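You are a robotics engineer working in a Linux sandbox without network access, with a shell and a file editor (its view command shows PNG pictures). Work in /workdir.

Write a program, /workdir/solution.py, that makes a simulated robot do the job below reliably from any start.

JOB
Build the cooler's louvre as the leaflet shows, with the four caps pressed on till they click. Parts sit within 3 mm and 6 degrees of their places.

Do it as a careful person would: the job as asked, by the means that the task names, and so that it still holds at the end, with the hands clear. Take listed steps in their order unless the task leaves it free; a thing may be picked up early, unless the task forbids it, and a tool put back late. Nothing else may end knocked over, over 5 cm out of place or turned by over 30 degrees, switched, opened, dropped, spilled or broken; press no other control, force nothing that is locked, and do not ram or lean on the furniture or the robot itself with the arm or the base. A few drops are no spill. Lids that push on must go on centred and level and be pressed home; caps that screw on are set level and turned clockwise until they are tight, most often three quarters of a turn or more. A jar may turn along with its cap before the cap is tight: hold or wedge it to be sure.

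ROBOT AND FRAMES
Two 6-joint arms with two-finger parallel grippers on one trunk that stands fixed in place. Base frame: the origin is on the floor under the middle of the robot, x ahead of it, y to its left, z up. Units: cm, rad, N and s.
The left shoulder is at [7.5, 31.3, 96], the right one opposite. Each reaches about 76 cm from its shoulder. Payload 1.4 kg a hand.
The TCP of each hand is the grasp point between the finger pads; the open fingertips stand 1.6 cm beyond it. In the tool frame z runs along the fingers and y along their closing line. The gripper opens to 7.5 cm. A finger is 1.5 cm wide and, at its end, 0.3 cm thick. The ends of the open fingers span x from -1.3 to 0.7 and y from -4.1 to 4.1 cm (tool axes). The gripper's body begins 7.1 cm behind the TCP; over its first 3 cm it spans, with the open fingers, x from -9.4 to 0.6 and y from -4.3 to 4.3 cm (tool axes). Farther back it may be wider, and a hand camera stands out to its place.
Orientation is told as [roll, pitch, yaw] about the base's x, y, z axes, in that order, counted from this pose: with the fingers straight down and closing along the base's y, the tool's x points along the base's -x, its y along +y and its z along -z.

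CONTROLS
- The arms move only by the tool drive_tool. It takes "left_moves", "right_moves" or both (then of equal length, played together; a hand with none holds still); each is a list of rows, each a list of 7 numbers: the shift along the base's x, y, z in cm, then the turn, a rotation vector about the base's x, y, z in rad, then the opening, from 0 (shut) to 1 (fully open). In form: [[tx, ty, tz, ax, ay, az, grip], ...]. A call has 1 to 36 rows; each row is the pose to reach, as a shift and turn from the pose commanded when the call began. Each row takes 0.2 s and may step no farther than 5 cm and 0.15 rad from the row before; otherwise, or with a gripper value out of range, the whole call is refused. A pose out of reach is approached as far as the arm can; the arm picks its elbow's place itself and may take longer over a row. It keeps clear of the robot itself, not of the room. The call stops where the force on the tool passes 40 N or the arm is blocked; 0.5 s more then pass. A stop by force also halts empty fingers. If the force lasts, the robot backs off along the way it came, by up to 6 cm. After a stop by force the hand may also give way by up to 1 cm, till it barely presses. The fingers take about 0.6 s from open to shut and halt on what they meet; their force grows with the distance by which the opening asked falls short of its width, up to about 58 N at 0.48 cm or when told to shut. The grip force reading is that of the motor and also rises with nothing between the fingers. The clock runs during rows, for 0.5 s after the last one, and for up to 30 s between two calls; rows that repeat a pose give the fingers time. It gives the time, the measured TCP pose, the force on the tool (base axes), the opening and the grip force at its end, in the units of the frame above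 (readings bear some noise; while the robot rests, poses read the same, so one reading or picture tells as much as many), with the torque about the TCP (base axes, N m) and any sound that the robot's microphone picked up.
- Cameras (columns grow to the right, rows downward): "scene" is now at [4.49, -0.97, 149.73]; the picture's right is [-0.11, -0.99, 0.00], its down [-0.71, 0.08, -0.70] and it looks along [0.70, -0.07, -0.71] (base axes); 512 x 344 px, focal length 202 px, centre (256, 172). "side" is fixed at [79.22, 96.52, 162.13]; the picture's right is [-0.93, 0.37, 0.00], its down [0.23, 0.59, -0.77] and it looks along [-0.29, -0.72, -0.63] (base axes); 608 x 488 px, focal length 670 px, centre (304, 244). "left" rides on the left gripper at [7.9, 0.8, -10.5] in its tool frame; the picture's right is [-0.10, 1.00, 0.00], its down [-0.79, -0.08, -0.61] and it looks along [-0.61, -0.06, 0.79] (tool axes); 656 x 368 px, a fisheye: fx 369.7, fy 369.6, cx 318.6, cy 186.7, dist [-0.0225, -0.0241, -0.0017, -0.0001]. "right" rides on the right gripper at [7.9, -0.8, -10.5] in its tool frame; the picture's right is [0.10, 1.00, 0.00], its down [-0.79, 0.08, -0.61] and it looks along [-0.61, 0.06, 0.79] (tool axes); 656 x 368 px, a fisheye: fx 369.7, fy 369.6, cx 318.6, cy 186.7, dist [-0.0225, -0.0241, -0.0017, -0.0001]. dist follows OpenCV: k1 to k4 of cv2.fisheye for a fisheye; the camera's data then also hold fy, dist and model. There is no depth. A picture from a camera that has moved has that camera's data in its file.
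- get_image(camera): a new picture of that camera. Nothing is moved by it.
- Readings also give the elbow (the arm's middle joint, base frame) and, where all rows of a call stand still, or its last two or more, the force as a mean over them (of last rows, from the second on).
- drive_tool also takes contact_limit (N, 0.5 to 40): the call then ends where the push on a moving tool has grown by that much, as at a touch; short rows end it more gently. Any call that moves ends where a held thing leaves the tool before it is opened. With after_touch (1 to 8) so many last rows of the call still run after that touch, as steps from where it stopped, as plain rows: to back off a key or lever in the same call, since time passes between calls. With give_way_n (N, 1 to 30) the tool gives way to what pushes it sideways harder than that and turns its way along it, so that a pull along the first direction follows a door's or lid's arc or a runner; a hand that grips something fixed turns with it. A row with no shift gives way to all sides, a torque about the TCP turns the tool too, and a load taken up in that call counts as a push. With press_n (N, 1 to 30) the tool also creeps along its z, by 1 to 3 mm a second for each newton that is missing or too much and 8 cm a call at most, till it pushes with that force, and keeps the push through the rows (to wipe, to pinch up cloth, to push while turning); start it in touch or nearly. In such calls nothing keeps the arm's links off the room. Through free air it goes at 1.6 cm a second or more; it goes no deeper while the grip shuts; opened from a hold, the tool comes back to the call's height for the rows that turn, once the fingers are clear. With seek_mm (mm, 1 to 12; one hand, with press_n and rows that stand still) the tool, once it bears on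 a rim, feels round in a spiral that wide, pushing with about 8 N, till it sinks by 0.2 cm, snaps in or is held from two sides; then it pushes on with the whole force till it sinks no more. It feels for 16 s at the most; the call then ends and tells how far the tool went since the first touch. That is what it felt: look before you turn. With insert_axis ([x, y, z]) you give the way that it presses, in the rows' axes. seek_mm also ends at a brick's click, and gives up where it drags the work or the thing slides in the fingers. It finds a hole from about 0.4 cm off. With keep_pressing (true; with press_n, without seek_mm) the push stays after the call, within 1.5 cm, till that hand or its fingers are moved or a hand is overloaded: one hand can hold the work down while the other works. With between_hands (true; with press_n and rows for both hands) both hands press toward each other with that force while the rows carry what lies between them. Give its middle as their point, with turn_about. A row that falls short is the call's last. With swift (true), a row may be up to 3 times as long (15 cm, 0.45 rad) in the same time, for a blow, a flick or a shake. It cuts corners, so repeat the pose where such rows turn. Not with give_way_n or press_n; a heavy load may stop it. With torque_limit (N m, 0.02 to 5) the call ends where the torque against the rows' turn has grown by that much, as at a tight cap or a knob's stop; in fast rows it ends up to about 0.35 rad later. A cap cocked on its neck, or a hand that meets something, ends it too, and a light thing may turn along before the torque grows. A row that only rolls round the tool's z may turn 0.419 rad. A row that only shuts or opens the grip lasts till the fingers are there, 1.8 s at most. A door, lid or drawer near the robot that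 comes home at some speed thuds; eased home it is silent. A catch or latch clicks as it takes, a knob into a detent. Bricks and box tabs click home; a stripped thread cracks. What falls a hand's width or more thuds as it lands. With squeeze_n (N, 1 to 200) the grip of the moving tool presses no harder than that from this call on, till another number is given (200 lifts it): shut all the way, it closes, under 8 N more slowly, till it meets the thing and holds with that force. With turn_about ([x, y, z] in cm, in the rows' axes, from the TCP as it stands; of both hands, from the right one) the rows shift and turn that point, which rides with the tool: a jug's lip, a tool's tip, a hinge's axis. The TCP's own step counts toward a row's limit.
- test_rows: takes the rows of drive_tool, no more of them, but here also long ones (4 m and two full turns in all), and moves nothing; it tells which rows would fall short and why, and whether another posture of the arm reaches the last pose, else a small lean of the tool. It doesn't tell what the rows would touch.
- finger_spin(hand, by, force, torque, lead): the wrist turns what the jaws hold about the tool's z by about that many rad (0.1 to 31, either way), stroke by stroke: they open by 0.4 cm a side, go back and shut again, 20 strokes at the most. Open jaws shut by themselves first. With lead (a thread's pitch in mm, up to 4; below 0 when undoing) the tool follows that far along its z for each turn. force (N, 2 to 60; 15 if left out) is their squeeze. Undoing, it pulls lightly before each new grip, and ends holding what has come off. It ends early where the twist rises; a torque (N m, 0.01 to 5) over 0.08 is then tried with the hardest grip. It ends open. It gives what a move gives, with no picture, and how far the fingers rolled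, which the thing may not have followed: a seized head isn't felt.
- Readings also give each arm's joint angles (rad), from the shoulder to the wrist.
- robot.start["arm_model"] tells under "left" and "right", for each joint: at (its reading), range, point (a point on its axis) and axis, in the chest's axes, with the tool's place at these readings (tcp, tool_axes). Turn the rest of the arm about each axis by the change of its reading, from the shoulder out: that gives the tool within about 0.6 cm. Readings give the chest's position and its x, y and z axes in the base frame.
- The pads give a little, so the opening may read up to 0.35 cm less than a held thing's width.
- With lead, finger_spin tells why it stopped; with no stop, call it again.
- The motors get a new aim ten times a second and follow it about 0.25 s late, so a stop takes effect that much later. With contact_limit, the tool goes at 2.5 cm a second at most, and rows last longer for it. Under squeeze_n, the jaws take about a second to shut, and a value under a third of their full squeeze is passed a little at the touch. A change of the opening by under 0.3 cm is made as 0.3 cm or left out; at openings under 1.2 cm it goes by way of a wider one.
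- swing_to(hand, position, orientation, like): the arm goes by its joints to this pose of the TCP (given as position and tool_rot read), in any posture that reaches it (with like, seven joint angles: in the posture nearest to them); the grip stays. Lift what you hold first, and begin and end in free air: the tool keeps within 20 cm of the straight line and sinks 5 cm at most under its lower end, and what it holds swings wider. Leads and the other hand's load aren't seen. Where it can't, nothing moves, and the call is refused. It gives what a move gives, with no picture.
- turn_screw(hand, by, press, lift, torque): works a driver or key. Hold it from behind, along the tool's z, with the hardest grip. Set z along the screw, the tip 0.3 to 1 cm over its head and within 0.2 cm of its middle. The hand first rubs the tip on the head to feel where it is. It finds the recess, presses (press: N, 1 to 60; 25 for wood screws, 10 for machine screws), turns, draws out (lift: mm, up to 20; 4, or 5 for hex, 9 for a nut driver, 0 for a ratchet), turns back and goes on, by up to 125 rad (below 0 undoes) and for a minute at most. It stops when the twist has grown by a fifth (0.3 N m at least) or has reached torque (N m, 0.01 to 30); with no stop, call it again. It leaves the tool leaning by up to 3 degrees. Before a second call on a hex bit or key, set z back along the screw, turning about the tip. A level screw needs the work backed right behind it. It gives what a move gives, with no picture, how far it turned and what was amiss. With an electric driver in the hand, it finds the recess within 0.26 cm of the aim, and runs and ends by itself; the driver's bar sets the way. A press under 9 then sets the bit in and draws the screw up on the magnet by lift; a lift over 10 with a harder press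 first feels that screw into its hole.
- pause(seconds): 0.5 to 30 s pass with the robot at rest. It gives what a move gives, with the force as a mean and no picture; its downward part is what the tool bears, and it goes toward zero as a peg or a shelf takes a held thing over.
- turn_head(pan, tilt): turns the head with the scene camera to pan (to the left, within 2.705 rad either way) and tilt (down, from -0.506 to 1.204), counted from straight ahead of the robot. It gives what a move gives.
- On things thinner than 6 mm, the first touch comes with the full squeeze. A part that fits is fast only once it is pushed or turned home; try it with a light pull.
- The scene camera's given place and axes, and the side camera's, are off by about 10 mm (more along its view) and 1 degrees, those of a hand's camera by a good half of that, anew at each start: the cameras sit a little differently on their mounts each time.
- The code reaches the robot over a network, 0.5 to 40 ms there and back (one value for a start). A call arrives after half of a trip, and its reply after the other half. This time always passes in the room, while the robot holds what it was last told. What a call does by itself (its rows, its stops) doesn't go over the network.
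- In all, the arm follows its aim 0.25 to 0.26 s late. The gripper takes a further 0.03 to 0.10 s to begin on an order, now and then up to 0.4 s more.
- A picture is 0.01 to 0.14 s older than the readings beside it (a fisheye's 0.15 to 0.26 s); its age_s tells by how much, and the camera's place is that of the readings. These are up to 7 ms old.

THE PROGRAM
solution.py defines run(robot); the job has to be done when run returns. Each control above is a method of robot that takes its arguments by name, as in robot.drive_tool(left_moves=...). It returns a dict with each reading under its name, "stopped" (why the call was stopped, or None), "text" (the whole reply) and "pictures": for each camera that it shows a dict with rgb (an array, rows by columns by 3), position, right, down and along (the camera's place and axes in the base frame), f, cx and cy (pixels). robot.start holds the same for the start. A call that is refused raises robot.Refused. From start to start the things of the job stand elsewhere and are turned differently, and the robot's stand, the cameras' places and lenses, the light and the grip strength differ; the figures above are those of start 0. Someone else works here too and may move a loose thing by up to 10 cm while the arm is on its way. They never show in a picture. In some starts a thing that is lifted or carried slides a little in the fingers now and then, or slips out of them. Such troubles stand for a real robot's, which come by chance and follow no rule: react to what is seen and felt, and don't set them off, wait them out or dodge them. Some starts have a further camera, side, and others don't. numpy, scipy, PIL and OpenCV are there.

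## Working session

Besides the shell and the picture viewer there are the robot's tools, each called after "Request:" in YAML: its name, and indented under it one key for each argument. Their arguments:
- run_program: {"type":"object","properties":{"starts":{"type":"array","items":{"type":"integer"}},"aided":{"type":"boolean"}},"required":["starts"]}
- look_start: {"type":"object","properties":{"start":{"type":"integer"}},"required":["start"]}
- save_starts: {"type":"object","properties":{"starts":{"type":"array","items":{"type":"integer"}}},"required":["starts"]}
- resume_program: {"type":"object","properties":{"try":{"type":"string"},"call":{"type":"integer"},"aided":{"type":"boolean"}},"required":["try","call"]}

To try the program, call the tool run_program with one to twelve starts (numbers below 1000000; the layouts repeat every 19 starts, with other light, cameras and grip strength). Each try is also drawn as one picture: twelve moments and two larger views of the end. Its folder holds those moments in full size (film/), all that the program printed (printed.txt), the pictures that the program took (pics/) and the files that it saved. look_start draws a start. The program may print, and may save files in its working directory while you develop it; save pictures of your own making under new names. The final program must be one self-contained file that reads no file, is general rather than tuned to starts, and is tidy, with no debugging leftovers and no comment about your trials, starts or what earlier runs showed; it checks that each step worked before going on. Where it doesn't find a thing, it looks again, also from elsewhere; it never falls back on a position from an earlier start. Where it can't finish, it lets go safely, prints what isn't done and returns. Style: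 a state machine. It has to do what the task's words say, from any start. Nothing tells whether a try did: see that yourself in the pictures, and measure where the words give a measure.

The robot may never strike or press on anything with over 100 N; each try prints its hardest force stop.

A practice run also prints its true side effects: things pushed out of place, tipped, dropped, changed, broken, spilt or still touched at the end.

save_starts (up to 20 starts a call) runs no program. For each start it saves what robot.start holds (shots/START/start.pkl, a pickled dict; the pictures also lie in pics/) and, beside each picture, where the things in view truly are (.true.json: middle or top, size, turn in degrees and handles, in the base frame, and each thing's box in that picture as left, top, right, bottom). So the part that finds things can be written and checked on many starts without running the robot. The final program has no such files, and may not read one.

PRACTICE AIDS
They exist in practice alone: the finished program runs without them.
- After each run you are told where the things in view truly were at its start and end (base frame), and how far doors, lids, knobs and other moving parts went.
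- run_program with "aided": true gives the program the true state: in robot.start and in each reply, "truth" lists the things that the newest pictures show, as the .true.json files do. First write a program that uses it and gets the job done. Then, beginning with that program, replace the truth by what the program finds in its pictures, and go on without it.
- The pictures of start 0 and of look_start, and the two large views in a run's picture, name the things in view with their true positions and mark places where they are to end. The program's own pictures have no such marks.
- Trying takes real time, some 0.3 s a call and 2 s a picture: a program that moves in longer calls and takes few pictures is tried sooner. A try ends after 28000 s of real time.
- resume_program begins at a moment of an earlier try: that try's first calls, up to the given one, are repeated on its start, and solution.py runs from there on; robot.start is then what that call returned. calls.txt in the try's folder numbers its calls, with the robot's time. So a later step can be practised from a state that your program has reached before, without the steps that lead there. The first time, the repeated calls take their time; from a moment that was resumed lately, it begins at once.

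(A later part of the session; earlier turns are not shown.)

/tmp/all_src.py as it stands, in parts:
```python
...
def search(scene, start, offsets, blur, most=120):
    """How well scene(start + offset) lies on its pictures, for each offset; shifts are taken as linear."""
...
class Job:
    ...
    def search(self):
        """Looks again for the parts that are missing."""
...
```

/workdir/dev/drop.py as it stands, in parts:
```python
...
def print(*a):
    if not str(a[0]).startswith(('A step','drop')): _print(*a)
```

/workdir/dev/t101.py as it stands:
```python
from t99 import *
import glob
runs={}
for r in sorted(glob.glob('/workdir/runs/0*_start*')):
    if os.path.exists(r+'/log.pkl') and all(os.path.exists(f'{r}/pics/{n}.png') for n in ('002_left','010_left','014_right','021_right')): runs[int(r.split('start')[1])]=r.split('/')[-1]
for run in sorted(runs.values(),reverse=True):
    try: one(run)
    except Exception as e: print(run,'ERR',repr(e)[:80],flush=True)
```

Request:
run_program:
  starts: [217,218,219,220,221,222,223,224]

```text
start 217: the program ran to its end; ended at 1050 s after 465 calls; force stops 0; side effects: none; picture: runs/058_start217/film.png
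truly, at the start (base frame, cm): vane middle [58.2, 46.3, 77.1], turned -104.0 degrees; vane middle [57.6, 43.6, 77.1], turned -104.0 degrees; vane middle [56.9, 40.9, 77.1], turned -104.0 degrees; vane middle [56.2, 38.1, 77.1], turned -104.0 degrees; vane middle [55.5, 35.4, 77.1], turned -104.0 degrees; vane middle [54.8, 32.7, 77.1], turned -104.0 degrees; vane middle [54.2, 30.0, 77.1], turned -104.0 degrees; vane middle [53.5, 27.3, 77.1], turned -104.0 degrees; link bar middle [44.8, -27.0, 76.9], turned 116.0 degrees; keeper strip middle [52.6, -23.7, 76.5], turned -82.0 degrees; keeper strip middle [57.9, -23.0, 76.5], turned -82.0 degrees; press cap middle [68.1, -27.1, 75.6], turned -3.0 degrees; press cap middle [40.7, -14.1, 75.6], turned -78.0 degrees; press cap middle [72.5, -19.5, 75.6], turned -79.0 degrees; strip rest middle [55.2, -23.4, 75.4], turned -82.0 degrees
truly, at the end (base frame, cm): vane middle [51.6, 15.9, 77.9], turned -84.0 degrees; vane middle [51.9, 13.1, 77.9], turned -84.0 degrees; vane middle [52.2, 10.3, 77.9], turned -84.0 degrees; vane middle [52.5, 7.5, 77.9], turned -84.0 degrees; vane middle [52.8, 4.8, 77.9], turned -84.0 degrees; vane middle [53.1, 2.0, 77.9], turned -84.0 degrees; vane middle [53.4, -0.8, 77.9], turned -84.0 degrees; vane middle [53.7, -3.6, 77.9], turned -84.0 degrees; link bar middle [52.7, 6.2, 79.3], turned 96.0 degrees; keeper strip middle [60.1, 7.0, 79.9], turned -84.0 degrees; keeper strip middle [45.2, 5.3, 79.9], turned -84.0 degrees; press cap middle [61.4, -5.1, 81.3], turned 11.0 degrees; press cap middle [58.8, 19.1, 81.3], turned -33.0 degrees; press cap middle [46.5, -6.7, 81.3], turned -60.0 degrees; press cap middle [43.9, 17.5, 81.3], turned -2.0 degrees; vane stand middle [55.6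, 36.1, 75.6], turned -103.0 degrees
The louvre is built.

start 218: the program ran to its end; ended at 1184 s after 526 calls; force stops 0; side effects: none; picture: runs/058_start218/film.png
truly, at the start (base frame, cm): vane middle [51.7, 50.6, 75.8], turned -89.0 degrees; vane middle [51.7, 47.8, 75.8], turned -89.0 degrees; vane middle [51.7, 45.0, 75.8], turned -89.0 degrees; vane middle [51.8, 42.2, 75.8], turned -89.0 degrees; vane middle [51.8, 39.4, 75.8], turned -89.0 degrees; vane middle [51.9, 36.6, 75.8], turned -89.0 degrees; vane middle [51.9, 33.8, 75.8], turned -89.0 degrees; vane middle [51.9, 31.0, 75.8], turned -89.0 degrees; link bar middle [40.3, -22.4, 75.6], turned -76.0 degrees; keeper strip middle [50.9, -27.3, 75.2], turned -86.0 degrees; keeper strip middle [56.3, -26.9, 75.2], turned -86.0 degrees; press cap middle [42.0, 6.9, 74.3], turned 93.0 degrees; press cap middle [66.0, -38.3, 74.3], turned -68.0 degrees; press cap middle [65.5, -23.7, 74.3], turned -140.0 degrees; press cap middle [40.2, -37.7, 74.3], turned -91.0 degrees; strip rest middle [53.6, -27.1, 74.1], turned -86.0 degrees
truly, at the end (base frame, cm): vane middle [53.7, 15.8, 76.5], turned -92.0 degrees; vane middle [53.6, 12.9, 76.5], turned -92.0 degrees; vane middle [53.5, 10.1, 76.5], turned -92.0 degrees; vane middle [53.4, 7.3, 76.5], turned -92.0 degrees; vane middle [53.3, 4.5, 76.5], turned -92.0 degrees; vane middle [53.2, 1.7, 76.5], turned -92.0 degrees; vane middle [52.9, -3.9, 76.5], turned -92.0 degrees; vane middle [53.1, -1.1, 76.5], turned -92.0 degrees; link bar middle [53.4, 6.0, 77.9], turned -92.0 degrees; keeper strip middle [45.7, 6.3, 78.6], turned -92.0 degrees; keeper strip middle [60.8, 5.7, 78.6], turned -92.0 degrees; press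 cap middle [61.3, 17.8, 79.9], turned 96.0 degrees; press cap middle [45.3, -6.0, 79.9], turned -21.0 degrees; press cap middle [46.3, 18.4, 79.9], turned -89.0 degrees; press cap middle [60.3, -6.5, 79.9], turned -63.0 degrees; vane stand middle [51.8, 41.2, 74.2], turned -88.0 degrees
The louvre is built.

start 219: the program ran to its end; ended at 1217 s after 553 calls; force stops 0; side effects: none; picture: runs/058_start219/film.png
truly, at the start (base frame, cm): vane middle [48.6, 33.1, 76.7], turned -66.0 degrees; vane middle [49.7, 30.6, 76.7], turned -66.0 degrees; vane middle [50.8, 28.0, 76.7], turned -66.0 degrees; vane middle [52.0, 25.4, 76.7], turned -66.0 degrees; vane middle [53.1, 22.9, 76.7], turned -66.0 degrees; vane middle [54.2, 20.3, 76.7], turned -66.0 degrees; vane middle [55.3, 17.7, 76.7], turned -66.0 degrees; vane middle [56.4, 15.2, 76.7], turned -66.0 degrees; link bar middle [44.5, -33.0, 76.5], turned -82.0 degrees; keeper strip middle [62.9, -40.0, 76.1], turned -99.0 degrees; keeper strip middle [68.2, -40.9, 76.1], turned -99.0 degrees; press cap middle [74.2, -4.1, 75.2], turned 94.0 degrees; press cap middle [39.4, -28.1, 75.2], turned 94.0 degrees; press cap middle [56.3, -36.5, 75.2], turned 146.0 degrees; press cap middle [45.2, -51.0, 75.2], turned -179.0 degrees; vane stand middle [52.5, 24.1, 75.1], turned -66.0 degrees
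truly, at the end (base frame, cm): vane middle [57.9, -8.7, 77.5], turned -92.0 degrees; vane middle [58.0, -5.9, 77.5], turned -92.0 degrees; vane middle [58.1, -3.1, 77.5], turned -92.0 degrees; vane middle [58.2, -0.3, 77.5], turned -92.0 degrees; vane middle [58.3, 2.5, 77.5], turned -92.0 degrees; vane middle [57.8, -11.5, 77.5], turned -92.0 degrees; vane middle [57.7, -14.3, 77.5], turned -92.0 degrees; vane middle [57.6, -17.1, 77.5], turned -92.0 degrees; link bar middle [58.0, -7.3, 78.9], turned -92.0 degrees; keeper strip middle [50.5, -7.1, 79.5], turned -92.0 degrees; keeper strip middle [65.4, -7.5, 79.5], turned -92.0 degrees; press cap middle [65.9, 4.6, 80.8], turned 152.0 degrees; press cap middle [50.1, -19.2, 80.8], turned 97.0 degrees; press cap middle [50.9, 5.1, 80.8], turned -172.0 degrees; press cap middle [65.1, -19.7, 80.8], turned -136.0 degrees; vane stand middle [51.8, 25.6, 75.1], turned -68.0 degrees
The louvre is built.

start 220: the program ran to its end; ended at 1261 s after 555 calls; force stops 0; side effects: none; picture: runs/058_start220/film.png
truly, at the start (base frame, cm): vane middle [50.5, 43.1, 76.0], turned -84.0 degrees; vane middle [50.8, 40.3, 76.0], turned -84.0 degrees; vane middle [51.1, 37.6, 76.0], turned -84.0 degrees; vane middle [51.4, 34.8, 76.0], turned -84.0 degrees; vane middle [51.7, 32.0, 76.0], turned -84.0 degrees; vane middle [52.0, 29.2, 76.0], turned -84.0 degrees; vane middle [52.3, 26.4, 76.0], turned -84.0 degrees; vane middle [52.6, 23.6, 76.0], turned -84.0 degrees; link bar middle [46.2, -25.8, 75.8], turned 99.0 degrees; keeper strip middle [56.2, -34.1, 75.4], turned -85.0 degrees; keeper strip middle [61.6, -33.6, 75.4], turned -85.0 degrees; press cap middle [42.7, 3.4, 74.5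], turned 2.0 degrees; press cap middle [69.8, -31.1, 74.5], turned -112.0 degrees; strip rest middle [58.9, -33.9, 74.3], turned -85.0 degrees; vane stand middle [51.5, 33.4, 74.4], turned -84.0 degrees
truly, at the end (base frame, cm): vane middle [55.3, 8.6, 76.8], turned -84.0 degrees; vane middle [55.8, 3.0, 76.8], turned -84.0 degrees; vane middle [56.7, -5.3, 76.8], turned -84.0 degrees; vane middle [57.0, -8.1, 76.8], turned -84.0 degrees; vane middle [56.4, -2.5, 76.8], turned -84.0 degrees; vane middle [56.1, 0.3, 76.8], turned -84.0 degrees; vane middle [55.6, 5.8, 76.8], turned -84.0 degrees; vane middle [55.0, 11.4, 76.8], turned -84.0 degrees; link bar middle [56.0, 1.7, 78.2], turned 96.0 degrees; keeper strip middle [63.5, 2.4, 78.8], turned -84.0 degrees; keeper strip middle [48.5, 0.8, 78.8], turned -84.0 degrees; press cap middle [62.3, 14.6, 80.1], turned 29.0 degrees; press cap middle [47.3, 13.1, 80.1], turned -11.0 degrees; press cap middle [64.7, -9.7, 80.1], turned -95.0 degrees; press cap middle [49.8, -11.2, 80.1], turned -75.0 degrees; vane stand middle [51.5, 33.5, 74.4], turned -83.0 degrees
The louvre is built.

start 221: the program ran to its end; ended at 1131 s after 494 calls; force stops 0; side effects: none; picture: runs/058_start221/film.png
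truly, at the start (base frame, cm): vane middle [55.5, 42.6, 76.7], turned -93.0 degrees; vane middle [55.4, 39.8, 76.7], turned -93.0 degrees; vane middle [55.2, 37.0, 76.7], turned -93.0 degrees; vane middle [55.1, 34.2, 76.7], turned -93.0 degrees; vane middle [54.9, 31.4, 76.7], turned -93.0 degrees; vane middle [54.8, 28.6, 76.7], turned -93.0 degrees; vane middle [54.6, 25.8, 76.7], turned -93.0 degrees; vane middle [54.5, 23.0, 76.7], turned -93.0 degrees; link bar middle [40.3, -37.8, 76.5], turned -94.0 degrees; keeper strip middle [46.8, -37.3, 76.1], turned -105.0 degrees; keeper strip middle [52.1, -38.7, 76.1], turned -105.0 degrees; press cap middle [68.5, -19.9, 75.2], turned -128.0 degrees; press cap middle [47.9, -20.3, 75.2], turned 39.0 degrees; press cap middle [60.3, -51.7, 75.2], turned 154.0 degrees; strip rest middle [49.5, -38.0, 75.0], turned -105.0 degrees; vane stand middle [55.0, 32.8, 75.2], turned -93.0 degrees
truly, at the end (base frame, cm): vane middle [54.8, 8.1, 77.5], turned -94.0 degrees; vane middle [54.6, 5.3, 77.5], turned -94.0 degrees; vane middle [54.4, 2.5, 77.5], turned -94.0 degrees; vane middle [54.0, -3.1, 77.5], turned -94.0 degrees; vane middle [53.7, -8.7, 77.5], turned -94.0 degrees; vane middle [53.4, -11.5, 77.5], turned -94.0 degrees; vane middle [53.8, -5.9, 77.5], turned -94.0 degrees; vane middle [54.2, -0.3, 77.5], turned -94.0 degrees; link bar middle [54.1, -1.6, 78.9], turned -94.0 degrees; keeper strip middle [61.6, -2.1, 79.5], turned -94.0 degrees; keeper strip middle [46.7, -1.3, 79.5], turned -94.0 degrees; press cap middle [45.9, -13.3, 80.8], turned -105.0 degrees; press cap middle [47.6, 11.0, 80.8], turned 72.0 degrees; press cap middle [62.5, 10.0, 80.8], turned -77.0 degrees; press cap middle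 [60.9, -14.4, 80.8], turned -166.0 degrees; strip rest middle [49.5, -38.0, 75.0], turned -105.0 degrees
The louvre is built.

start 222: the program ran to its end; ended at 1376 s after 617 calls; force stops 0; side effects: none; picture: runs/058_start222/film.png
truly, at the start (base frame, cm): vane middle [55.3, 45.1, 76.3], turned -85.0 degrees; vane middle [55.6, 42.3, 76.3], turned -85.0 degrees; vane middle [55.9, 39.5, 76.3], turned -85.0 degrees; vane middle [56.1, 36.7, 76.3], turned -85.0 degrees; vane middle [56.4, 33.9, 76.3], turned -85.0 degrees; vane middle [56.7, 31.1, 76.3], turned -85.0 degrees; vane middle [57.0, 28.3, 76.3], turned -85.0 degrees; vane middle [57.2, 25.5, 76.3], turned -85.0 degrees; link bar middle [43.3, -38.6, 76.1], turned -78.0 degrees; keeper strip middle [52.2, -27.0, 75.7], turned -93.0 degrees; keeper strip middle [57.6, -27.2, 75.7], turned -93.0 degrees; press cap middle [38.6, -0.1, 74.8], turned -5.0 degrees; press cap middle [71.2, 3.5, 74.8], turned 32.0 degrees; press cap middle [38.9, -8.3, 74.8], turned 101.0 degrees; press cap middle [60.9, -42.6, 74.8], turned -101.0 degrees; strip rest middle [54.9, -27.1, 74.6], turned -93.0 degrees
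truly, at the end (base frame, cm): vane middle [54.8, 11.9, 77.0], turned -88.0 degrees; vane middle [55.0, 6.3, 77.0], turned -88.0 degrees; vane middle [55.2, 0.7, 77.0], turned -88.0 degrees; vane middle [55.4, -4.9, 77.0], turned -88.0 degrees; vane middle [55.3, -2.1, 77.0], turned -88.0 degrees; vane middle [55.1, 3.4, 77.0], turned -88.0 degrees; vane middle [54.9, 9.1, 77.0], turned -88.0 degrees; vane middle [54.7, 14.6, 77.0], turned -88.0 degrees; link bar middle [55.1, 4.9, 78.4], turned -88.0 degrees; keeper strip middle [62.6, 5.2, 79.1], turned -88.0 degrees; keeper strip middle [47.5, 4.6, 79.1], turned -88.0 degrees; press cap middle [47.1, 16.8, 80.4], turned 22.0 degrees; press cap middle [63.0, -7.1, 80.4], turned 9.0 degrees; press cap middle [62.1, 17.3, 80.4], turned 144.0 degrees; press cap middle [48.0, -7.6, 80.4], turned -73.0 degrees; vane stand middle [56.3, 35.1, 74.7], turned -84.0 degrees
A step failed: the cap slipped out of the fingers.
The louvre is built.

start 223: the program ran to its end; ended at 1026 s after 454 calls; force stops 0; side effects: none; picture: runs/058_start223/film.png
truly, at the start (base frame, cm): vane middle [43.4, 44.7, 75.9], turned -76.0 degrees; vane middle [44.1, 42.0, 75.9], turned -76.0 degrees; vane middle [44.8, 39.3, 75.9], turned -76.0 degrees; vane middle [45.4, 36.6, 75.9], turned -76.0 degrees; vane middle [46.1, 33.8, 75.9], turned -76.0 degrees; vane middle [46.8, 31.1, 75.9], turned -76.0 degrees; vane middle [47.4, 28.4, 75.9], turned -76.0 degrees; vane middle [48.1, 25.7, 75.9], turned -76.0 degrees; link bar middle [38.4, 9.3, 75.7], turned -76.0 degrees; keeper strip middle [51.2, -29.2, 75.3], turned -89.0 degrees; keeper strip middle [56.6, -29.1, 75.3], turned -89.0 degrees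; press cap middle [62.3, -18.7, 74.4], turned 15.0 degrees; press cap middle [39.7, -11.4, 74.4], turned -5.0 degrees; press cap middle [45.1, -34.1, 74.4], turned 157.0 degrees; press cap middle [71.2, -43.0, 74.4], turned -34.0 degrees; strip rest middle [53.9, -29.2, 74.2], turned -89.0 degrees
truly, at the end (base frame, cm): vane middle [52.7, 1.4, 76.6], turned -91.0 degrees; vane middle [52.6, -4.2, 76.6], turned -91.0 degrees; vane middle [52.6, -7.0, 76.6], turned -91.0 degrees; vane middle [52.6, -1.4, 76.6], turned -91.0 degrees; vane middle [52.7, 4.2, 76.6], turned -91.0 degrees; vane middle [52.7, 7.0, 76.6], turned -91.0 degrees; vane middle [52.8, 9.8, 76.6], turned -91.0 degrees; vane middle [52.8, 12.6, 76.6], turned -91.0 degrees; link bar middle [52.7, 2.8, 78.0], turned -91.0 degrees; keeper strip middle [60.3, 2.7, 78.7], turned -91.0 degrees; keeper strip middle [45.2, 2.9, 78.7], turned -91.0 degrees; press cap middle [45.5, 15.1, 80.0], turned 49.0 degrees; press cap middle [60.5, 14.9, 80.0], turned 40.0 degrees; press cap middle [60.1, -9.5, 80.0], turned 177.0 degrees; press cap middle [45.1, -9.3, 80.0], turned 1.0 degrees; vane stand middle [45.4, 36.3, 74.3], turned -76.0 degrees
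The louvre is built.

start 224: the program ran to its end; ended at 1021 s after 453 calls; force stops 0; side effects: none; picture: runs/058_start224/film.png
truly, at the start (base frame, cm): vane middle [53.5, 38.6, 77.2], turned -82.0 degrees; vane middle [53.9, 35.9, 77.2], turned -82.0 degrees; vane middle [54.3, 33.1, 77.2], turned -82.0 degrees; vane middle [54.7, 30.3, 77.2], turned -82.0 degrees; vane middle [55.1, 27.6, 77.2], turned -82.0 degrees; vane middle [55.5, 24.8, 77.2], turned -82.0 degrees; vane middle [55.9, 22.0, 77.2], turned -82.0 degrees; vane middle [56.3, 19.2, 77.2], turned -82.0 degrees; link bar middle [40.4, -26.7, 77.0], turned 76.0 degrees; keeper strip middle [46.3, -33.3, 76.6], turned -92.0 degrees; keeper strip middle [51.7, -33.5, 76.6], turned -92.0 degrees; press cap middle [69.1, -18.6, 75.7], turned 96.0 degrees; press cap middle [40.9, -3.8, 75.7], turned 171.0 degrees; press cap middle [61.8, -21.6, 75.7], turned 53.0 degrees; press cap middle [67.4, -34.6, 75.7], turned -93.0 degrees; strip rest middle [49.0, -33.4, 75.5], turned -92.0 degrees
truly, at the end (base frame, cm): vane middle [55.7, -8.5, 78.0], turned -93.0 degrees; vane middle [55.6, -11.3, 78.0], turned -93.0 degrees; vane middle [55.8, -5.7, 78.0], turned -93.0 degrees; vane middle [56.0, -2.9, 78.0], turned -92.0 degrees; vane middle [56.1, -0.1, 78.0], turned -93.0 degrees; vane middle [56.3, 2.7, 78.0], turned -93.0 degrees; vane middle [56.4, 5.5, 78.0], turned -92.0 degrees; vane middle [56.6, 8.3, 78.0], turned -92.0 degrees; link bar middle [56.1, -1.5, 79.4], turned 87.0 degrees; keeper strip middle [48.6, -1.2, 80.0], turned 87.0 degrees; keeper strip middle [63.5, -1.9, 80.0], turned -93.0 degrees; press cap middle [48.1, -13.3, 81.3], turned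 94.0 degrees; press cap middle [64.2, 10.4, 81.3], turned -159.0 degrees; press cap middle [49.2, 11.1, 81.3], turned 77.0 degrees; press cap middle [63.1, -14.0, 81.3], turned -82.0 degrees; strip rest middle [49.0, -33.4, 75.5], turned -92.0 degrees
The louvre is built.
```

Request:
run_program:
  starts: [225,226,227,228,229,230,234,235]

```text
start 225: the program ran to its end; ended at 1318 s after 513 calls; force stops 0; side effects: none; picture: runs/059_start225/film.png
truly, at the start (base frame, cm): vane middle [56.1, 38.3, 77.1], turned -113.0 degrees; vane middle [55.0, 35.8, 77.1], turned -113.0 degrees; vane middle [53.9, 33.2, 77.1], turned -113.0 degrees; vane middle [52.8, 30.6, 77.1], turned -113.0 degrees; vane middle [51.7, 28.0, 77.1], turned -113.0 degrees; vane middle [50.6, 25.5, 77.1], turned -113.0 degrees; vane middle [49.5, 22.9, 77.1], turned -113.0 degrees; vane middle [48.4, 20.3, 77.1], turned -113.0 degrees; link bar middle [39.0, -29.8, 76.9], turned 86.0 degrees; keeper strip middle [52.9, -37.5, 76.5], turned -83.0 degrees; keeper strip middle [58.3, -36.8, 76.5], turned -83.0 degrees; press cap middle [69.6, -36.1, 75.6], turned -88.0 degrees; press cap middle [68.6, -30.9, 75.6], turned 46.0 degrees; press cap middle [45.6, -22.4, 75.6], turned 172.0 degrees; press cap middle [72.7, -19.8, 75.6], turned -109.0 degrees; louvre frame middle [55.5, -4.6, 78.5], turned -93.0 degrees
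truly, at the end (base frame, cm): vane middle [56.0, 5.2, 77.9], turned -93.0 degrees; vane middle [55.8, 2.3, 77.9], turned -93.0 degrees; vane middle [55.7, -0.4, 77.9], turned -93.0 degrees; vane middle [55.5, -3.2, 77.9], turned -93.0 degrees; vane middle [55.3, -6.0, 77.9], turned -93.0 degrees; vane middle [55.2, -8.8, 77.9], turned -93.0 degrees; vane middle [55.0, -11.6, 77.9], turned -93.0 degrees; vane middle [54.8, -14.4, 77.9], turned -93.0 degrees; link bar middle [55.4, -4.6, 79.3], turned 87.0 degrees; keeper strip middle [47.8, -4.3, 79.9], turned 87.0 degrees; keeper strip middle [62.9, -5.1, 79.9], turned -94.0 degrees; press cap middle [62.2, -17.2, 81.2], turned -72.0 degrees; press cap middle [48.6, 8.0, 81.2], turned 91.0 degrees; press cap middle [63.6, 7.1, 81.2], turned -153.0 degrees; press cap middle [47.2, -16.4, 81.2], turned -105.0 degrees; vane stand middle [51.9, 28.6, 75.6], turned -113.0 degrees
The louvre is built.

start 226: the simulator could not run this start; take another

start 227: the program ran to its end; ended at 1585 s after 634 calls; force stops 0; side effects: none; picture: runs/059_start227/film.png
truly, at the start (base frame, cm): vane middle [51.0, 27.4, 77.2], turned -99.0 degrees; vane middle [50.6, 24.7, 77.2], turned -99.0 degrees; vane middle [50.1, 21.9, 77.2], turned -99.0 degrees; vane middle [49.7, 19.1, 77.2], turned -99.0 degrees; vane middle [49.2, 16.4, 77.2], turned -99.0 degrees; vane middle [48.8, 13.6, 77.2], turned -99.0 degrees; vane middle [48.3, 10.9, 77.2], turned -99.0 degrees; vane middle [47.9, 8.1, 77.2], turned -99.0 degrees; link bar middle [41.5, -31.7, 77.0], turned -105.0 degrees; keeper strip middle [52.9, -43.7, 76.6], turned -92.0 degrees; keeper strip middle [58.3, -43.9,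 76.6], turned -92.0 degrees; press cap middle [70.1, -5.4, 75.7], turned -101.0 degrees; press cap middle [49.2, -63.3, 75.7], turned -151.0 degrees; press cap middle [67.1, -37.9, 75.7], turned 118.0 degrees; press cap middle [64.2, -32.8, 75.7], turned -67.0 degrees; vane stand middle [49.5, 17.8, 75.7], turned -99.0 degrees
truly, at the end (base frame, cm): vane middle [57.4, -4.9, 78.0], turned -93.0 degrees; vane middle [57.1, -10.5, 78.0], turned -93.0 degrees; vane middle [57.0, -13.3, 78.0], turned -93.0 degrees; vane middle [57.3, -7.7, 78.0], turned -93.0 degrees; vane middle [57.5, -2.1, 78.0], turned -93.0 degrees; vane middle [56.9, -16.0, 78.0], turned -93.0 degrees; vane middle [56.7, -18.8, 78.0], turned -93.0 degrees; vane middle [56.6, -21.6, 78.0], turned -93.0 degrees; link bar middle [57.0, -11.9, 79.4], turned -93.0 degrees; keeper strip middle [49.6, -11.5, 80.0], turned 87.0 degrees; keeper strip middle [64.5, -12.3, 80.0], turned -93.0 degrees; press cap middle [65.2, -0.1, 81.3], turned -76.0 degrees; press cap middle [50.2, 0.7, 81.3], turned -74.0 degrees; press cap middle [49.0, -23.7, 81.3], turned 114.0 degrees; press cap middle [64.0, -24.4, 81.3], turned -61.0 degrees; strip rest middle [55.6, -43.8, 75.5], turned -92.0 degrees
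A step failed: the cap does not show under the hand.
A step failed: the cap is not where it was.
The louvre is built.

start 228: the simulator could not run this start; take another

start 229: the simulator could not run this start; take another

start 230: the simulator could not run this start; take another

start 234: the simulator could not run this start; take another

start 235: the simulator could not run this start; take another
```

```bash
wc -l /tmp/reg.txt; grep -v "\[\[8, 2, 1, 4\]\]" /tmp/reg.txt | awk '{s=$1; sub(/.*start/,"",s); print "L" s%19, $0}' | cut -c1-175; grep -c False /tmp/reg.txt; python3 - <<'E'
import re,collections
D=collections.defaultdict(list)
for l in open('/tmp/reg.txt'):
    m=re.search(r'start(\d+) .*leaf (\d+) top (\d+)',l)
    if m: D[int(m[1])%19].append((int(m[2]),int(m[3])))
print({k:(min(a for a,b in v),max(a for a,b in v)) for k,v in sorted(D.items())})
E
```

```text
72 /tmp/reg.txt
L7 056_start216 l [1.   1.   0.96] True 0.87/700/1.8/3 r [1.05 1.   1.  ] True 0.80/700/1.4/1 [[8, 2, 1, 3]] leaf 2842 top 53858 [55.  -3.1 73.6] 51
L7 056_start1052 l [1.   1.   0.97] True 0.83/700/1.9/3 r [1. 1. 1.] True 0.74/700/1.1/0 [[8, 2, 1, 3]] leaf 2869 top 48934 [55.  -3.  73.7] 87
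L7 056_start1033 l [1. 1. 1.] True 0.87/700/1.8/3 r [1. 1. 1.] True 0.77/700/1.4/0 [[8, 2, 1, 3]] leaf 2812 top 47746 [55.1 -2.9 73.7] 119
L14 053_start1040 l [1.   1.   0.96] True 0.84/700/0.1/2 r [1. 1. 1.] True 0.84/700/1.3/2 [[8, 2, 1, 3]] leaf 3021 top 52759 [52.5  2.8 73.7] 81
L7 053_start1014 l [1.03 1.   1.  ] True 0.87/700/1.4/3 r [1.   1.   0.93] True 0.84/700/0.9/0 [[8, 2, 1, 3]] leaf 2804 top 53866 [55.1 -2.9 73.8] 102
L7 040_start197 l [1.01 1.   1.  ] True 0.86/700/1.7/3 r [1.09 1.   1.  ] True 0.81/700/1.1/0 [[8, 2, 1, 3]] leaf 2833 top 55812 [55.1 -3.  73.7] 32
L7 037_start178 l [1.04 1.   1.  ] True 0.86/700/1.7/3 r [1. 1. 1.] True 0.84/700/1.3/0 [[8, 2, 1, 3]] leaf 2817 top 51999 [55.2 -2.9 73.7] 38
L7 036_start7 l [1. 1. 1.] True 0.84/700/1.6/3 r [0.99 1.   1.  ] True 0.81/700/1.2/1 [[8, 2, 1, 3]] leaf 2816 top 55786 [55.2 -3.1 73.6] 39
L7 027_start159 l [1.   1.   0.98] True 0.84/700/1.8/3 r [1. 1. 1.] True 0.82/700/1.0/0 [[8, 2, 1, 3]] leaf 2821 top 56453 [55.1 -3.  73.7] 43
0
{0: (3700, 3997), 1: (5186, 5309), 2: (1702, 1727), 3: (4495, 4766), 4: (3828, 3921), 5: (9314, 10290), 6: (4992, 5072), 7: (2804, 2869), 8: (4339, 4460), 9: (4061, 4137), 10: (2122, 2360), 11: (2484, 2530), 12: (2853, 2943), 13: (2212, 2240), 14: (2988, 3021), 15: (5125, 5189), 16: (4150, 4195), 17: (2069, 2069), 18: (3433, 3541)}
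```

```bash
pgrep -af t101.py; cd /workdir; cmp solution.py keep/sol_final3.py && echo same; wc -l solution.py; tail -5 /tmp/reg.txt; nproc; uptime
```

```text
same
2651 solution.py
027_start159 l [1.   1.   0.98] True 0.84/700/1.8/3 r [1. 1. 1.] True 0.82/700/1.0/0 [[8, 2, 1, 3]] leaf 2821 top 56453 [55.1 -3.  73.7] 43
027_start158 l [1. 1. 1.] True 0.86/700/2.1/3 r [0.99 1.   1.  ] True 0.82/700/1.2/2 [[8, 2, 1, 4]] leaf 5048 top 53094 [56.9 -3.2 74.7] 43
027_start157 l [1. 1. 1.] True 0.79/700/1.2/2 r [1. 1. 1.] True 0.83/700/0.4/0 [[8, 2, 1, 4]] leaf 10066 top 50572 [45.2 -5.6 73.1] 52
027_start156 l [1. 1. 1.] True 0.82/700/2.1/2 r [1.   1.   0.96] True 0.80/700/0.7/1 [[8, 2, 1, 4]] leaf 3835 top 57978 [52.4  1.9 76. ] 40
027_start153 l [0.88 1.   1.  ] True 0.81/700/1.8/2 r [0.99 1.   1.02] True 0.80/700/1.4/2 [[8, 2, 1, 4]] leaf 5236 top 46625 [53.2 11.8 75.2] 41
2
 08:55:12 up 1 day,  1:47,  0 users,  load average: 1.85, 2.23, 3.60
```

```bash
pkill -f t101.py; sleep 1; pgrep -af t101.py; wc -l /tmp/reg.txt; grep -c "True.*True" /tmp/reg.txt; grep -v "True.*True" /tmp/reg.txt | head; df -h /workdir /tmp | cat; free -g
```

```text
73 /tmp/reg.txt
73
Filesystem      Size  Used Avail Use% Mounted on
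/dev/vda        252G   19G   63G  23% /
/dev/vda        252G   19G   63G  23% /
               total        used        free      shared  buff/cache   available
Mem:               3           0           2           0           0           3
Swap:              0           0           0
```

Request:
run_program:
  starts: [248,253,254,247,249,245]

```text
start 248: the program ran to its end; ended at 1333 s after 592 calls; force stops 0; side effects: none; picture: runs/060_start248/film.png
truly, at the start (base frame, cm): vane middle [45.8, 55.8, 76.9], turned -88.0 degrees; vane middle [45.9, 53.0, 76.9], turned -88.0 degrees; vane middle [46.0, 50.2, 76.9], turned -88.0 degrees; vane middle [46.1, 47.4, 76.9], turned -88.0 degrees; vane middle [46.2, 44.6, 76.9], turned -88.0 degrees; vane middle [46.3, 41.9, 76.9], turned -88.0 degrees; vane middle [46.4, 39.1, 76.9], turned -88.0 degrees; vane middle [46.5, 36.3, 76.9], turned -88.0 degrees; link bar middle [44.0, -16.2, 76.7], turned -107.0 degrees; keeper strip middle [56.6, -23.9, 76.3], turned -76.0 degrees; keeper strip middle [61.9, -22.6, 76.3], turned -76.0 degrees; press cap middle [37.3, -19.5, 75.4], turned -93.0 degrees; press cap middle [74.3, -11.1, 75.4], turned -155.0 degrees; press cap middle [69.4, -29.4, 75.4], turned -170.0 degrees; press cap middle [64.8, 1.6, 75.4], turned 90.0 degrees; vane stand middle [46.1, 46.0, 75.4], turned -88.0 degrees
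truly, at the end (base frame, cm): vane middle [51.4, 21.3, 77.7], turned -86.0 degrees; vane middle [51.7, 18.5, 77.7], turned -85.0 degrees; vane middle [51.9, 15.7, 77.7], turned -86.0 degrees; vane middle [52.2, 12.9, 77.7], turned -85.0 degrees; vane middle [52.4, 10.1, 77.7], turned -85.0 degrees; vane middle [52.7, 7.4, 77.7], turned -85.0 degrees; vane middle [53.0, 4.6, 77.7], turned -85.0 degrees; vane middle [53.2, 1.8, 77.7], turned -85.0 degrees; link bar middle [52.3, 11.5, 79.1], turned -85.0 degrees; keeper strip middle [44.8, 11.0, 79.7], turned 95.0 degrees; keeper strip middle [59.8, 12.1, 79.7], turned -85.0 degrees; press cap middle [58.8, 24.3, 81.0], turned -37.0 degrees; press cap middle [43.9, 23.1, 81.0], turned -134.0 degrees; press cap middle [60.8, 0.0, 81.0], turned -147.0 degrees; press cap middle [45.9, -1.2, 81.0], turned 74.0 degrees; vane stand middle [46.1, 45.5, 75.4], turned -87.0 degrees
A step failed: the vane slipped out of the fingers.
The louvre is built.

start 253: the program ran to its end; ended at 1257 s after 602 calls; force stops 0; side effects: none; picture: runs/060_start253/film.png
truly, at the start (base frame, cm): vane middle [54.4, 38.4, 76.0], turned -89.0 degrees; vane middle [54.5, 35.6, 76.0], turned -89.0 degrees; vane middle [54.5, 32.8, 76.0], turned -89.0 degrees; vane middle [54.6, 30.0, 76.0], turned -89.0 degrees; vane middle [54.6, 27.2, 76.0], turned -89.0 degrees; vane middle [54.7, 24.4, 76.0], turned -89.0 degrees; vane middle [54.7, 21.6, 76.0], turned -89.0 degrees; vane middle [54.8, 18.8, 76.0], turned -89.0 degrees; link bar middle [43.3, -45.7, 75.8], turned -96.0 degrees; keeper strip middle [56.5, -38.1, 75.4], turned -74.0 degrees; keeper strip middle [61.7, -36.6, 75.4], turned -74.0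 degrees; press cap middle [78.2, -32.8, 74.5], turned -69.0 degrees; press cap middle [45.0, -24.0, 74.5], turned 11.0 degrees; press cap middle [68.2, -52.6, 74.5], turned 122.0 degrees; strip rest middle [59.1, -37.4, 74.3], turned -74.0 degrees; vane stand middle [54.6, 28.6, 74.5], turned -89.0 degrees
truly, at the end (base frame, cm): vane middle [55.7, 0.5, 76.8], turned -87.0 degrees; vane middle [55.9, -5.1, 76.8], turned -87.0 degrees; vane middle [56.4, -13.5, 76.8], turned -87.0 degrees; vane middle [56.2, -10.7, 76.8], turned -87.0 degrees; vane middle [56.1, -7.9, 76.8], turned -87.0 degrees; vane middle [55.8, -2.3, 76.8], turned -87.0 degrees; vane middle [55.5, 3.3, 76.8], turned -87.0 degrees; vane middle [55.4, 6.1, 76.8], turned -87.0 degrees; link bar middle [55.9, -3.7, 78.2], turned -87.0 degrees; keeper strip middle [63.4, -3.4, 78.8], turned -87.0 degrees; keeper strip middle [48.4, -4.1, 78.8], turned 93.0 degrees; press cap middle [47.8, 8.1, 80.1], turned 167.0 degrees; press cap middle [64.1, -15.5, 80.1], turned -49.0 degrees; press cap middle [62.8, 8.9, 80.1], turned 48.0 degrees; press cap middle [49.1, -16.3, 80.1], turned 154.0 degrees; vane stand middle [54.6, 28.7, 74.5], turned -89.0 degrees
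The louvre is built.

start 254: the program ran to its end; ended at 1543 s after 670 calls; force stops 0; side effects: none; picture: runs/060_start254/film.png
truly, at the start (base frame, cm): vane middle [56.7, 39.5, 77.3], turned -98.0 degrees; vane middle [56.3, 36.7, 77.3], turned -98.0 degrees; vane middle [56.0, 34.0, 77.3], turned -98.0 degrees; vane middle [55.6, 31.2, 77.3], turned -98.0 degrees; vane middle [55.2, 28.4, 77.3], turned -98.0 degrees; vane middle [54.8, 25.7, 77.3], turned -98.0 degrees; vane middle [54.4, 22.9, 77.3], turned -98.0 degrees; vane middle [54.0, 20.1, 77.3], turned -98.0 degrees; link bar middle [41.2, -32.6, 77.1], turned -97.0 degrees; keeper strip middle [49.8, -36.6, 76.7], turned -71.0 degrees; keeper strip middle [54.9, -34.8, 76.7], turned -71.0 degrees; press cap middle [68.9, -35.4, 75.8], turned -121.0 degrees; press cap middle [61.3, -51.8, 75.8], turned 52.0 degrees; press cap middle [78.4, -43.4, 75.8], turned -166.0 degrees; strip rest middle [52.3, -35.7, 75.6], turned -71.0 degrees; vane stand middle [55.4, 29.8, 75.7], turned -98.0 degrees
truly, at the end (base frame, cm): vane middle [57.7, 7.1, 78.0], turned -92.0 degrees; vane middle [57.6, 4.3, 78.0], turned -92.0 degrees; vane middle [57.5, 1.5, 78.0], turned -92.0 degrees; vane middle [57.4, -1.3, 78.0], turned -92.0 degrees; vane middle [57.3, -4.1, 78.0], turned -92.0 degrees; vane middle [57.1, -9.7, 78.0], turned -92.0 degrees; vane middle [57.0, -12.5, 78.0], turned -92.0 degrees; vane middle [57.2, -6.9, 78.0], turned -92.0 degrees; link bar middle [57.3, -2.7, 79.4], turned -92.0 degrees; keeper strip middle [64.8, -2.9, 80.1], turned -92.0 degrees; keeper strip middle [49.9, -2.6, 80.1], turned 88.0 degrees; press cap middle [65.2, 9.2, 81.4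], turned -56.0 degrees; press cap middle [64.5, -15.2, 81.4], turned 146.0 degrees; press cap middle [50.2, 9.7, 81.4], turned 117.0 degrees; press cap middle [49.5, -14.7, 81.4], turned -138.0 degrees; strip rest middle [52.3, -35.7, 75.6], turned -71.0 degrees
The louvre is built.

start 247: the program ran to its end; ended at 1287 s after 561 calls; force stops 0; side effects: none; picture: runs/060_start247/film.png
truly, at the start (base frame, cm): vane middle [46.5, 36.9, 76.0], turned -62.0 degrees; vane middle [47.8, 34.4, 76.0], turned -62.0 degrees; vane middle [49.1, 31.9, 76.0], turned -62.0 degrees; vane middle [50.4, 29.5, 76.0], turned -62.0 degrees; vane middle [51.7, 27.0, 76.0], turned -62.0 degrees; vane middle [53.0, 24.5, 76.0], turned -62.0 degrees; vane middle [54.3, 22.0, 76.0], turned -62.0 degrees; vane middle [55.6, 19.6, 76.0], turned -62.0 degrees; link bar middle [40.4, -37.5, 75.8], turned 104.0 degrees; keeper strip middle [53.1, -31.7, 75.4], turned -98.0 degrees; keeper strip middle [58.5, -32.5, 75.4], turned -98.0 degrees; press cap middle [72.0, -31.8, 74.5], turned -5.0 degrees; press cap middle [44.6, -13.7, 74.5], turned -159.0 degrees; press cap middle [67.7, -20.5, 74.5], turned 95.0 degrees; press cap middle [64.1, -18.9, 74.5], turned 177.0 degrees; strip rest middle [55.8, -32.1, 74.3], turned -98.0 degrees
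truly, at the end (base frame, cm): vane middle [55.8, -12.0, 76.8], turned -92.0 degrees; vane middle [55.9, -9.2, 76.8], turned -92.0 degrees; vane middle [56.0, -6.4, 76.8], turned -92.0 degrees; vane middle [56.1, -3.6, 76.8], turned -92.0 degrees; vane middle [56.2, -0.8, 76.8], turned -92.0 degrees; vane middle [56.4, 2.0, 76.8], turned -92.0 degrees; vane middle [56.5, 4.8, 76.8], turned -92.0 degrees; vane middle [56.6, 7.6, 76.8], turned -92.0 degrees; link bar middle [56.2, -2.1, 78.2], turned 88.0 degrees; keeper strip middle [48.6, -1.8, 78.8], turned -92.0 degrees; keeper strip middle [63.7, -2.4, 78.8], turned -92.0 degrees; press cap middle [63.3, -14.6, 80.1], turned 5.0 degrees; press cap middle [64.2, 9.8, 80.1], turned -167.0 degrees; press cap middle [49.2, 10.3, 80.1], turned 121.0 degrees; press cap middle [48.3, -14.1, 80.1], turned 113.0 degrees; vane stand middle [50.7, 28.7, 74.4], turned -61.0 degrees
The louvre is built.

start 249: the program ran to its end; ended at 1107 s after 518 calls; force stops 0; side effects: none; picture: runs/060_start249/film.png
truly, at the start (base frame, cm): vane middle [55.1, 33.2, 75.7], turned -82.0 degrees; vane middle [55.5, 30.4, 75.7], turned -82.0 degrees; vane middle [55.9, 27.7, 75.7], turned -82.0 degrees; vane middle [56.3, 24.9, 75.7], turned -82.0 degrees; vane middle [56.7, 22.1, 75.7], turned -82.0 degrees; vane middle [57.1, 19.3, 75.7], turned -82.0 degrees; vane middle [57.5, 16.6, 75.7], turned -82.0 degrees; vane middle [57.9, 13.8, 75.7], turned -82.0 degrees; link bar middle [44.1, -29.8, 75.5], turned -96.0 degrees; keeper strip middle [54.7, -40.9, 75.1], turned -90.0 degrees; keeper strip middle [60.1, -40.9, 75.1], turned -90.0 degrees; press cap middle [74.1, -23.7, 74.2], turned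 -151.0 degrees; press cap middle [49.4, -31.0, 74.2], turned -56.0 degrees; press cap middle [69.7, -19.2, 74.2], turned 19.0 degrees; strip rest middle [57.4, -40.9, 74.0], turned -90.0 degrees; vane stand middle [56.5, 23.5, 74.1], turned -82.0 degrees
truly, at the end (base frame, cm): vane middle [55.8, -15.3, 76.5], turned -94.0 degrees; vane middle [56.0, -12.5, 76.5], turned -95.0 degrees; vane middle [56.2, -9.7, 76.5], turned -95.0 degrees; vane middle [56.5, -6.9, 76.5], turned -95.0 degrees; vane middle [56.7, -4.1, 76.5], turned -95.0 degrees; vane middle [56.9, -1.3, 76.5], turned -95.0 degrees; vane middle [57.2, 1.5, 76.5], turned -94.0 degrees; vane middle [57.4, 4.2, 76.5], turned -94.0 degrees; link bar middle [56.5, -5.5, 77.9], turned -95.0 degrees; keeper strip middle [49.1, -4.8, 78.5], turned 85.0 degrees; keeper strip middle [64.0, -6.2, 78.5], turned -95.0 degrees; press cap middle [65.0, 6.0, 79.8], turned -90.0 degrees; press cap middle [48.1, -17.0, 79.8], turned -68.0 degrees; press cap middle [63.0, -18.3, 79.8], turned -56.0 degrees; press cap middle [50.1, 7.3, 79.8], turned 77.0 degrees; strip rest middle [57.4, -40.9, 74.0], turned -90.0 degrees
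The louvre is built.

start 245: the program ran to its end; ended at 1272 s after 633 calls; force stops 0; side effects: none; picture: runs/060_start245/film.png
truly, at the start (base frame, cm): vane middle [48.2, 37.8, 77.2], turned -93.0 degrees; vane middle [48.0, 35.0, 77.2], turned -93.0 degrees; vane middle [47.9, 32.2, 77.2], turned -93.0 degrees; vane middle [47.8, 29.4, 77.2], turned -93.0 degrees; vane middle [47.6, 26.6, 77.2], turned -93.0 degrees; vane middle [47.5, 23.8, 77.2], turned -93.0 degrees; vane middle [47.4, 21.0, 77.2], turned -93.0 degrees; vane middle [47.2, 18.2, 77.2], turned -93.0 degrees; link bar middle [46.5, -39.6, 77.0], turned 117.0 degrees; keeper strip middle [58.5, -32.0, 76.6], turned -106.0 degrees; keeper strip middle [63.6, -33.5, 76.6], turned -106.0 degrees; press cap middle [75.3, -14.8, 75.7], turned 38.0 degrees; press cap middle [47.6, -20.4, 75.7], turned 75.0 degrees; vane stand middle [47.7, 28.0, 75.7], turned -93.0 degrees; strip rest middle [61.1, -32.7, 75.5], turned -106.0 degrees
truly, at the end (base frame, cm): vane middle [56.7, 6.3, 78.0], turned -86.0 degrees; vane middle [57.0, 0.7, 78.0], turned -86.0 degrees; vane middle [57.3, -4.9, 78.0], turned -86.0 degrees; vane middle [57.7, -10.5, 78.0], turned -86.0 degrees; vane middle [57.5, -7.7, 78.0], turned -86.0 degrees; vane middle [57.2, -2.1, 78.0], turned -87.0 degrees; vane middle [56.8, 3.5, 78.0], turned -86.0 degrees; vane middle [56.5, 9.1, 78.0], turned -86.0 degrees; link bar middle [57.1, -0.7, 79.4], turned 93.0 degrees; keeper strip middle [64.7, -0.3, 80.0], turned -87.0 degrees; keeper strip middle [49.6, -1.1, 80.0], turned -86.0 degrees; press cap middle [50.4, -13.4, 81.3], turned -156.0 degrees; press cap middle [48.9, 11.0, 81.3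], turned 65.0 degrees; press cap middle [65.4, -12.5, 81.3], turned 97.0 degrees; press cap middle [63.9, 11.9, 81.3], turned 117.0 degrees; vane stand middle [47.7, 28.0, 75.7], turned -92.0 degrees
The louvre is built.
```

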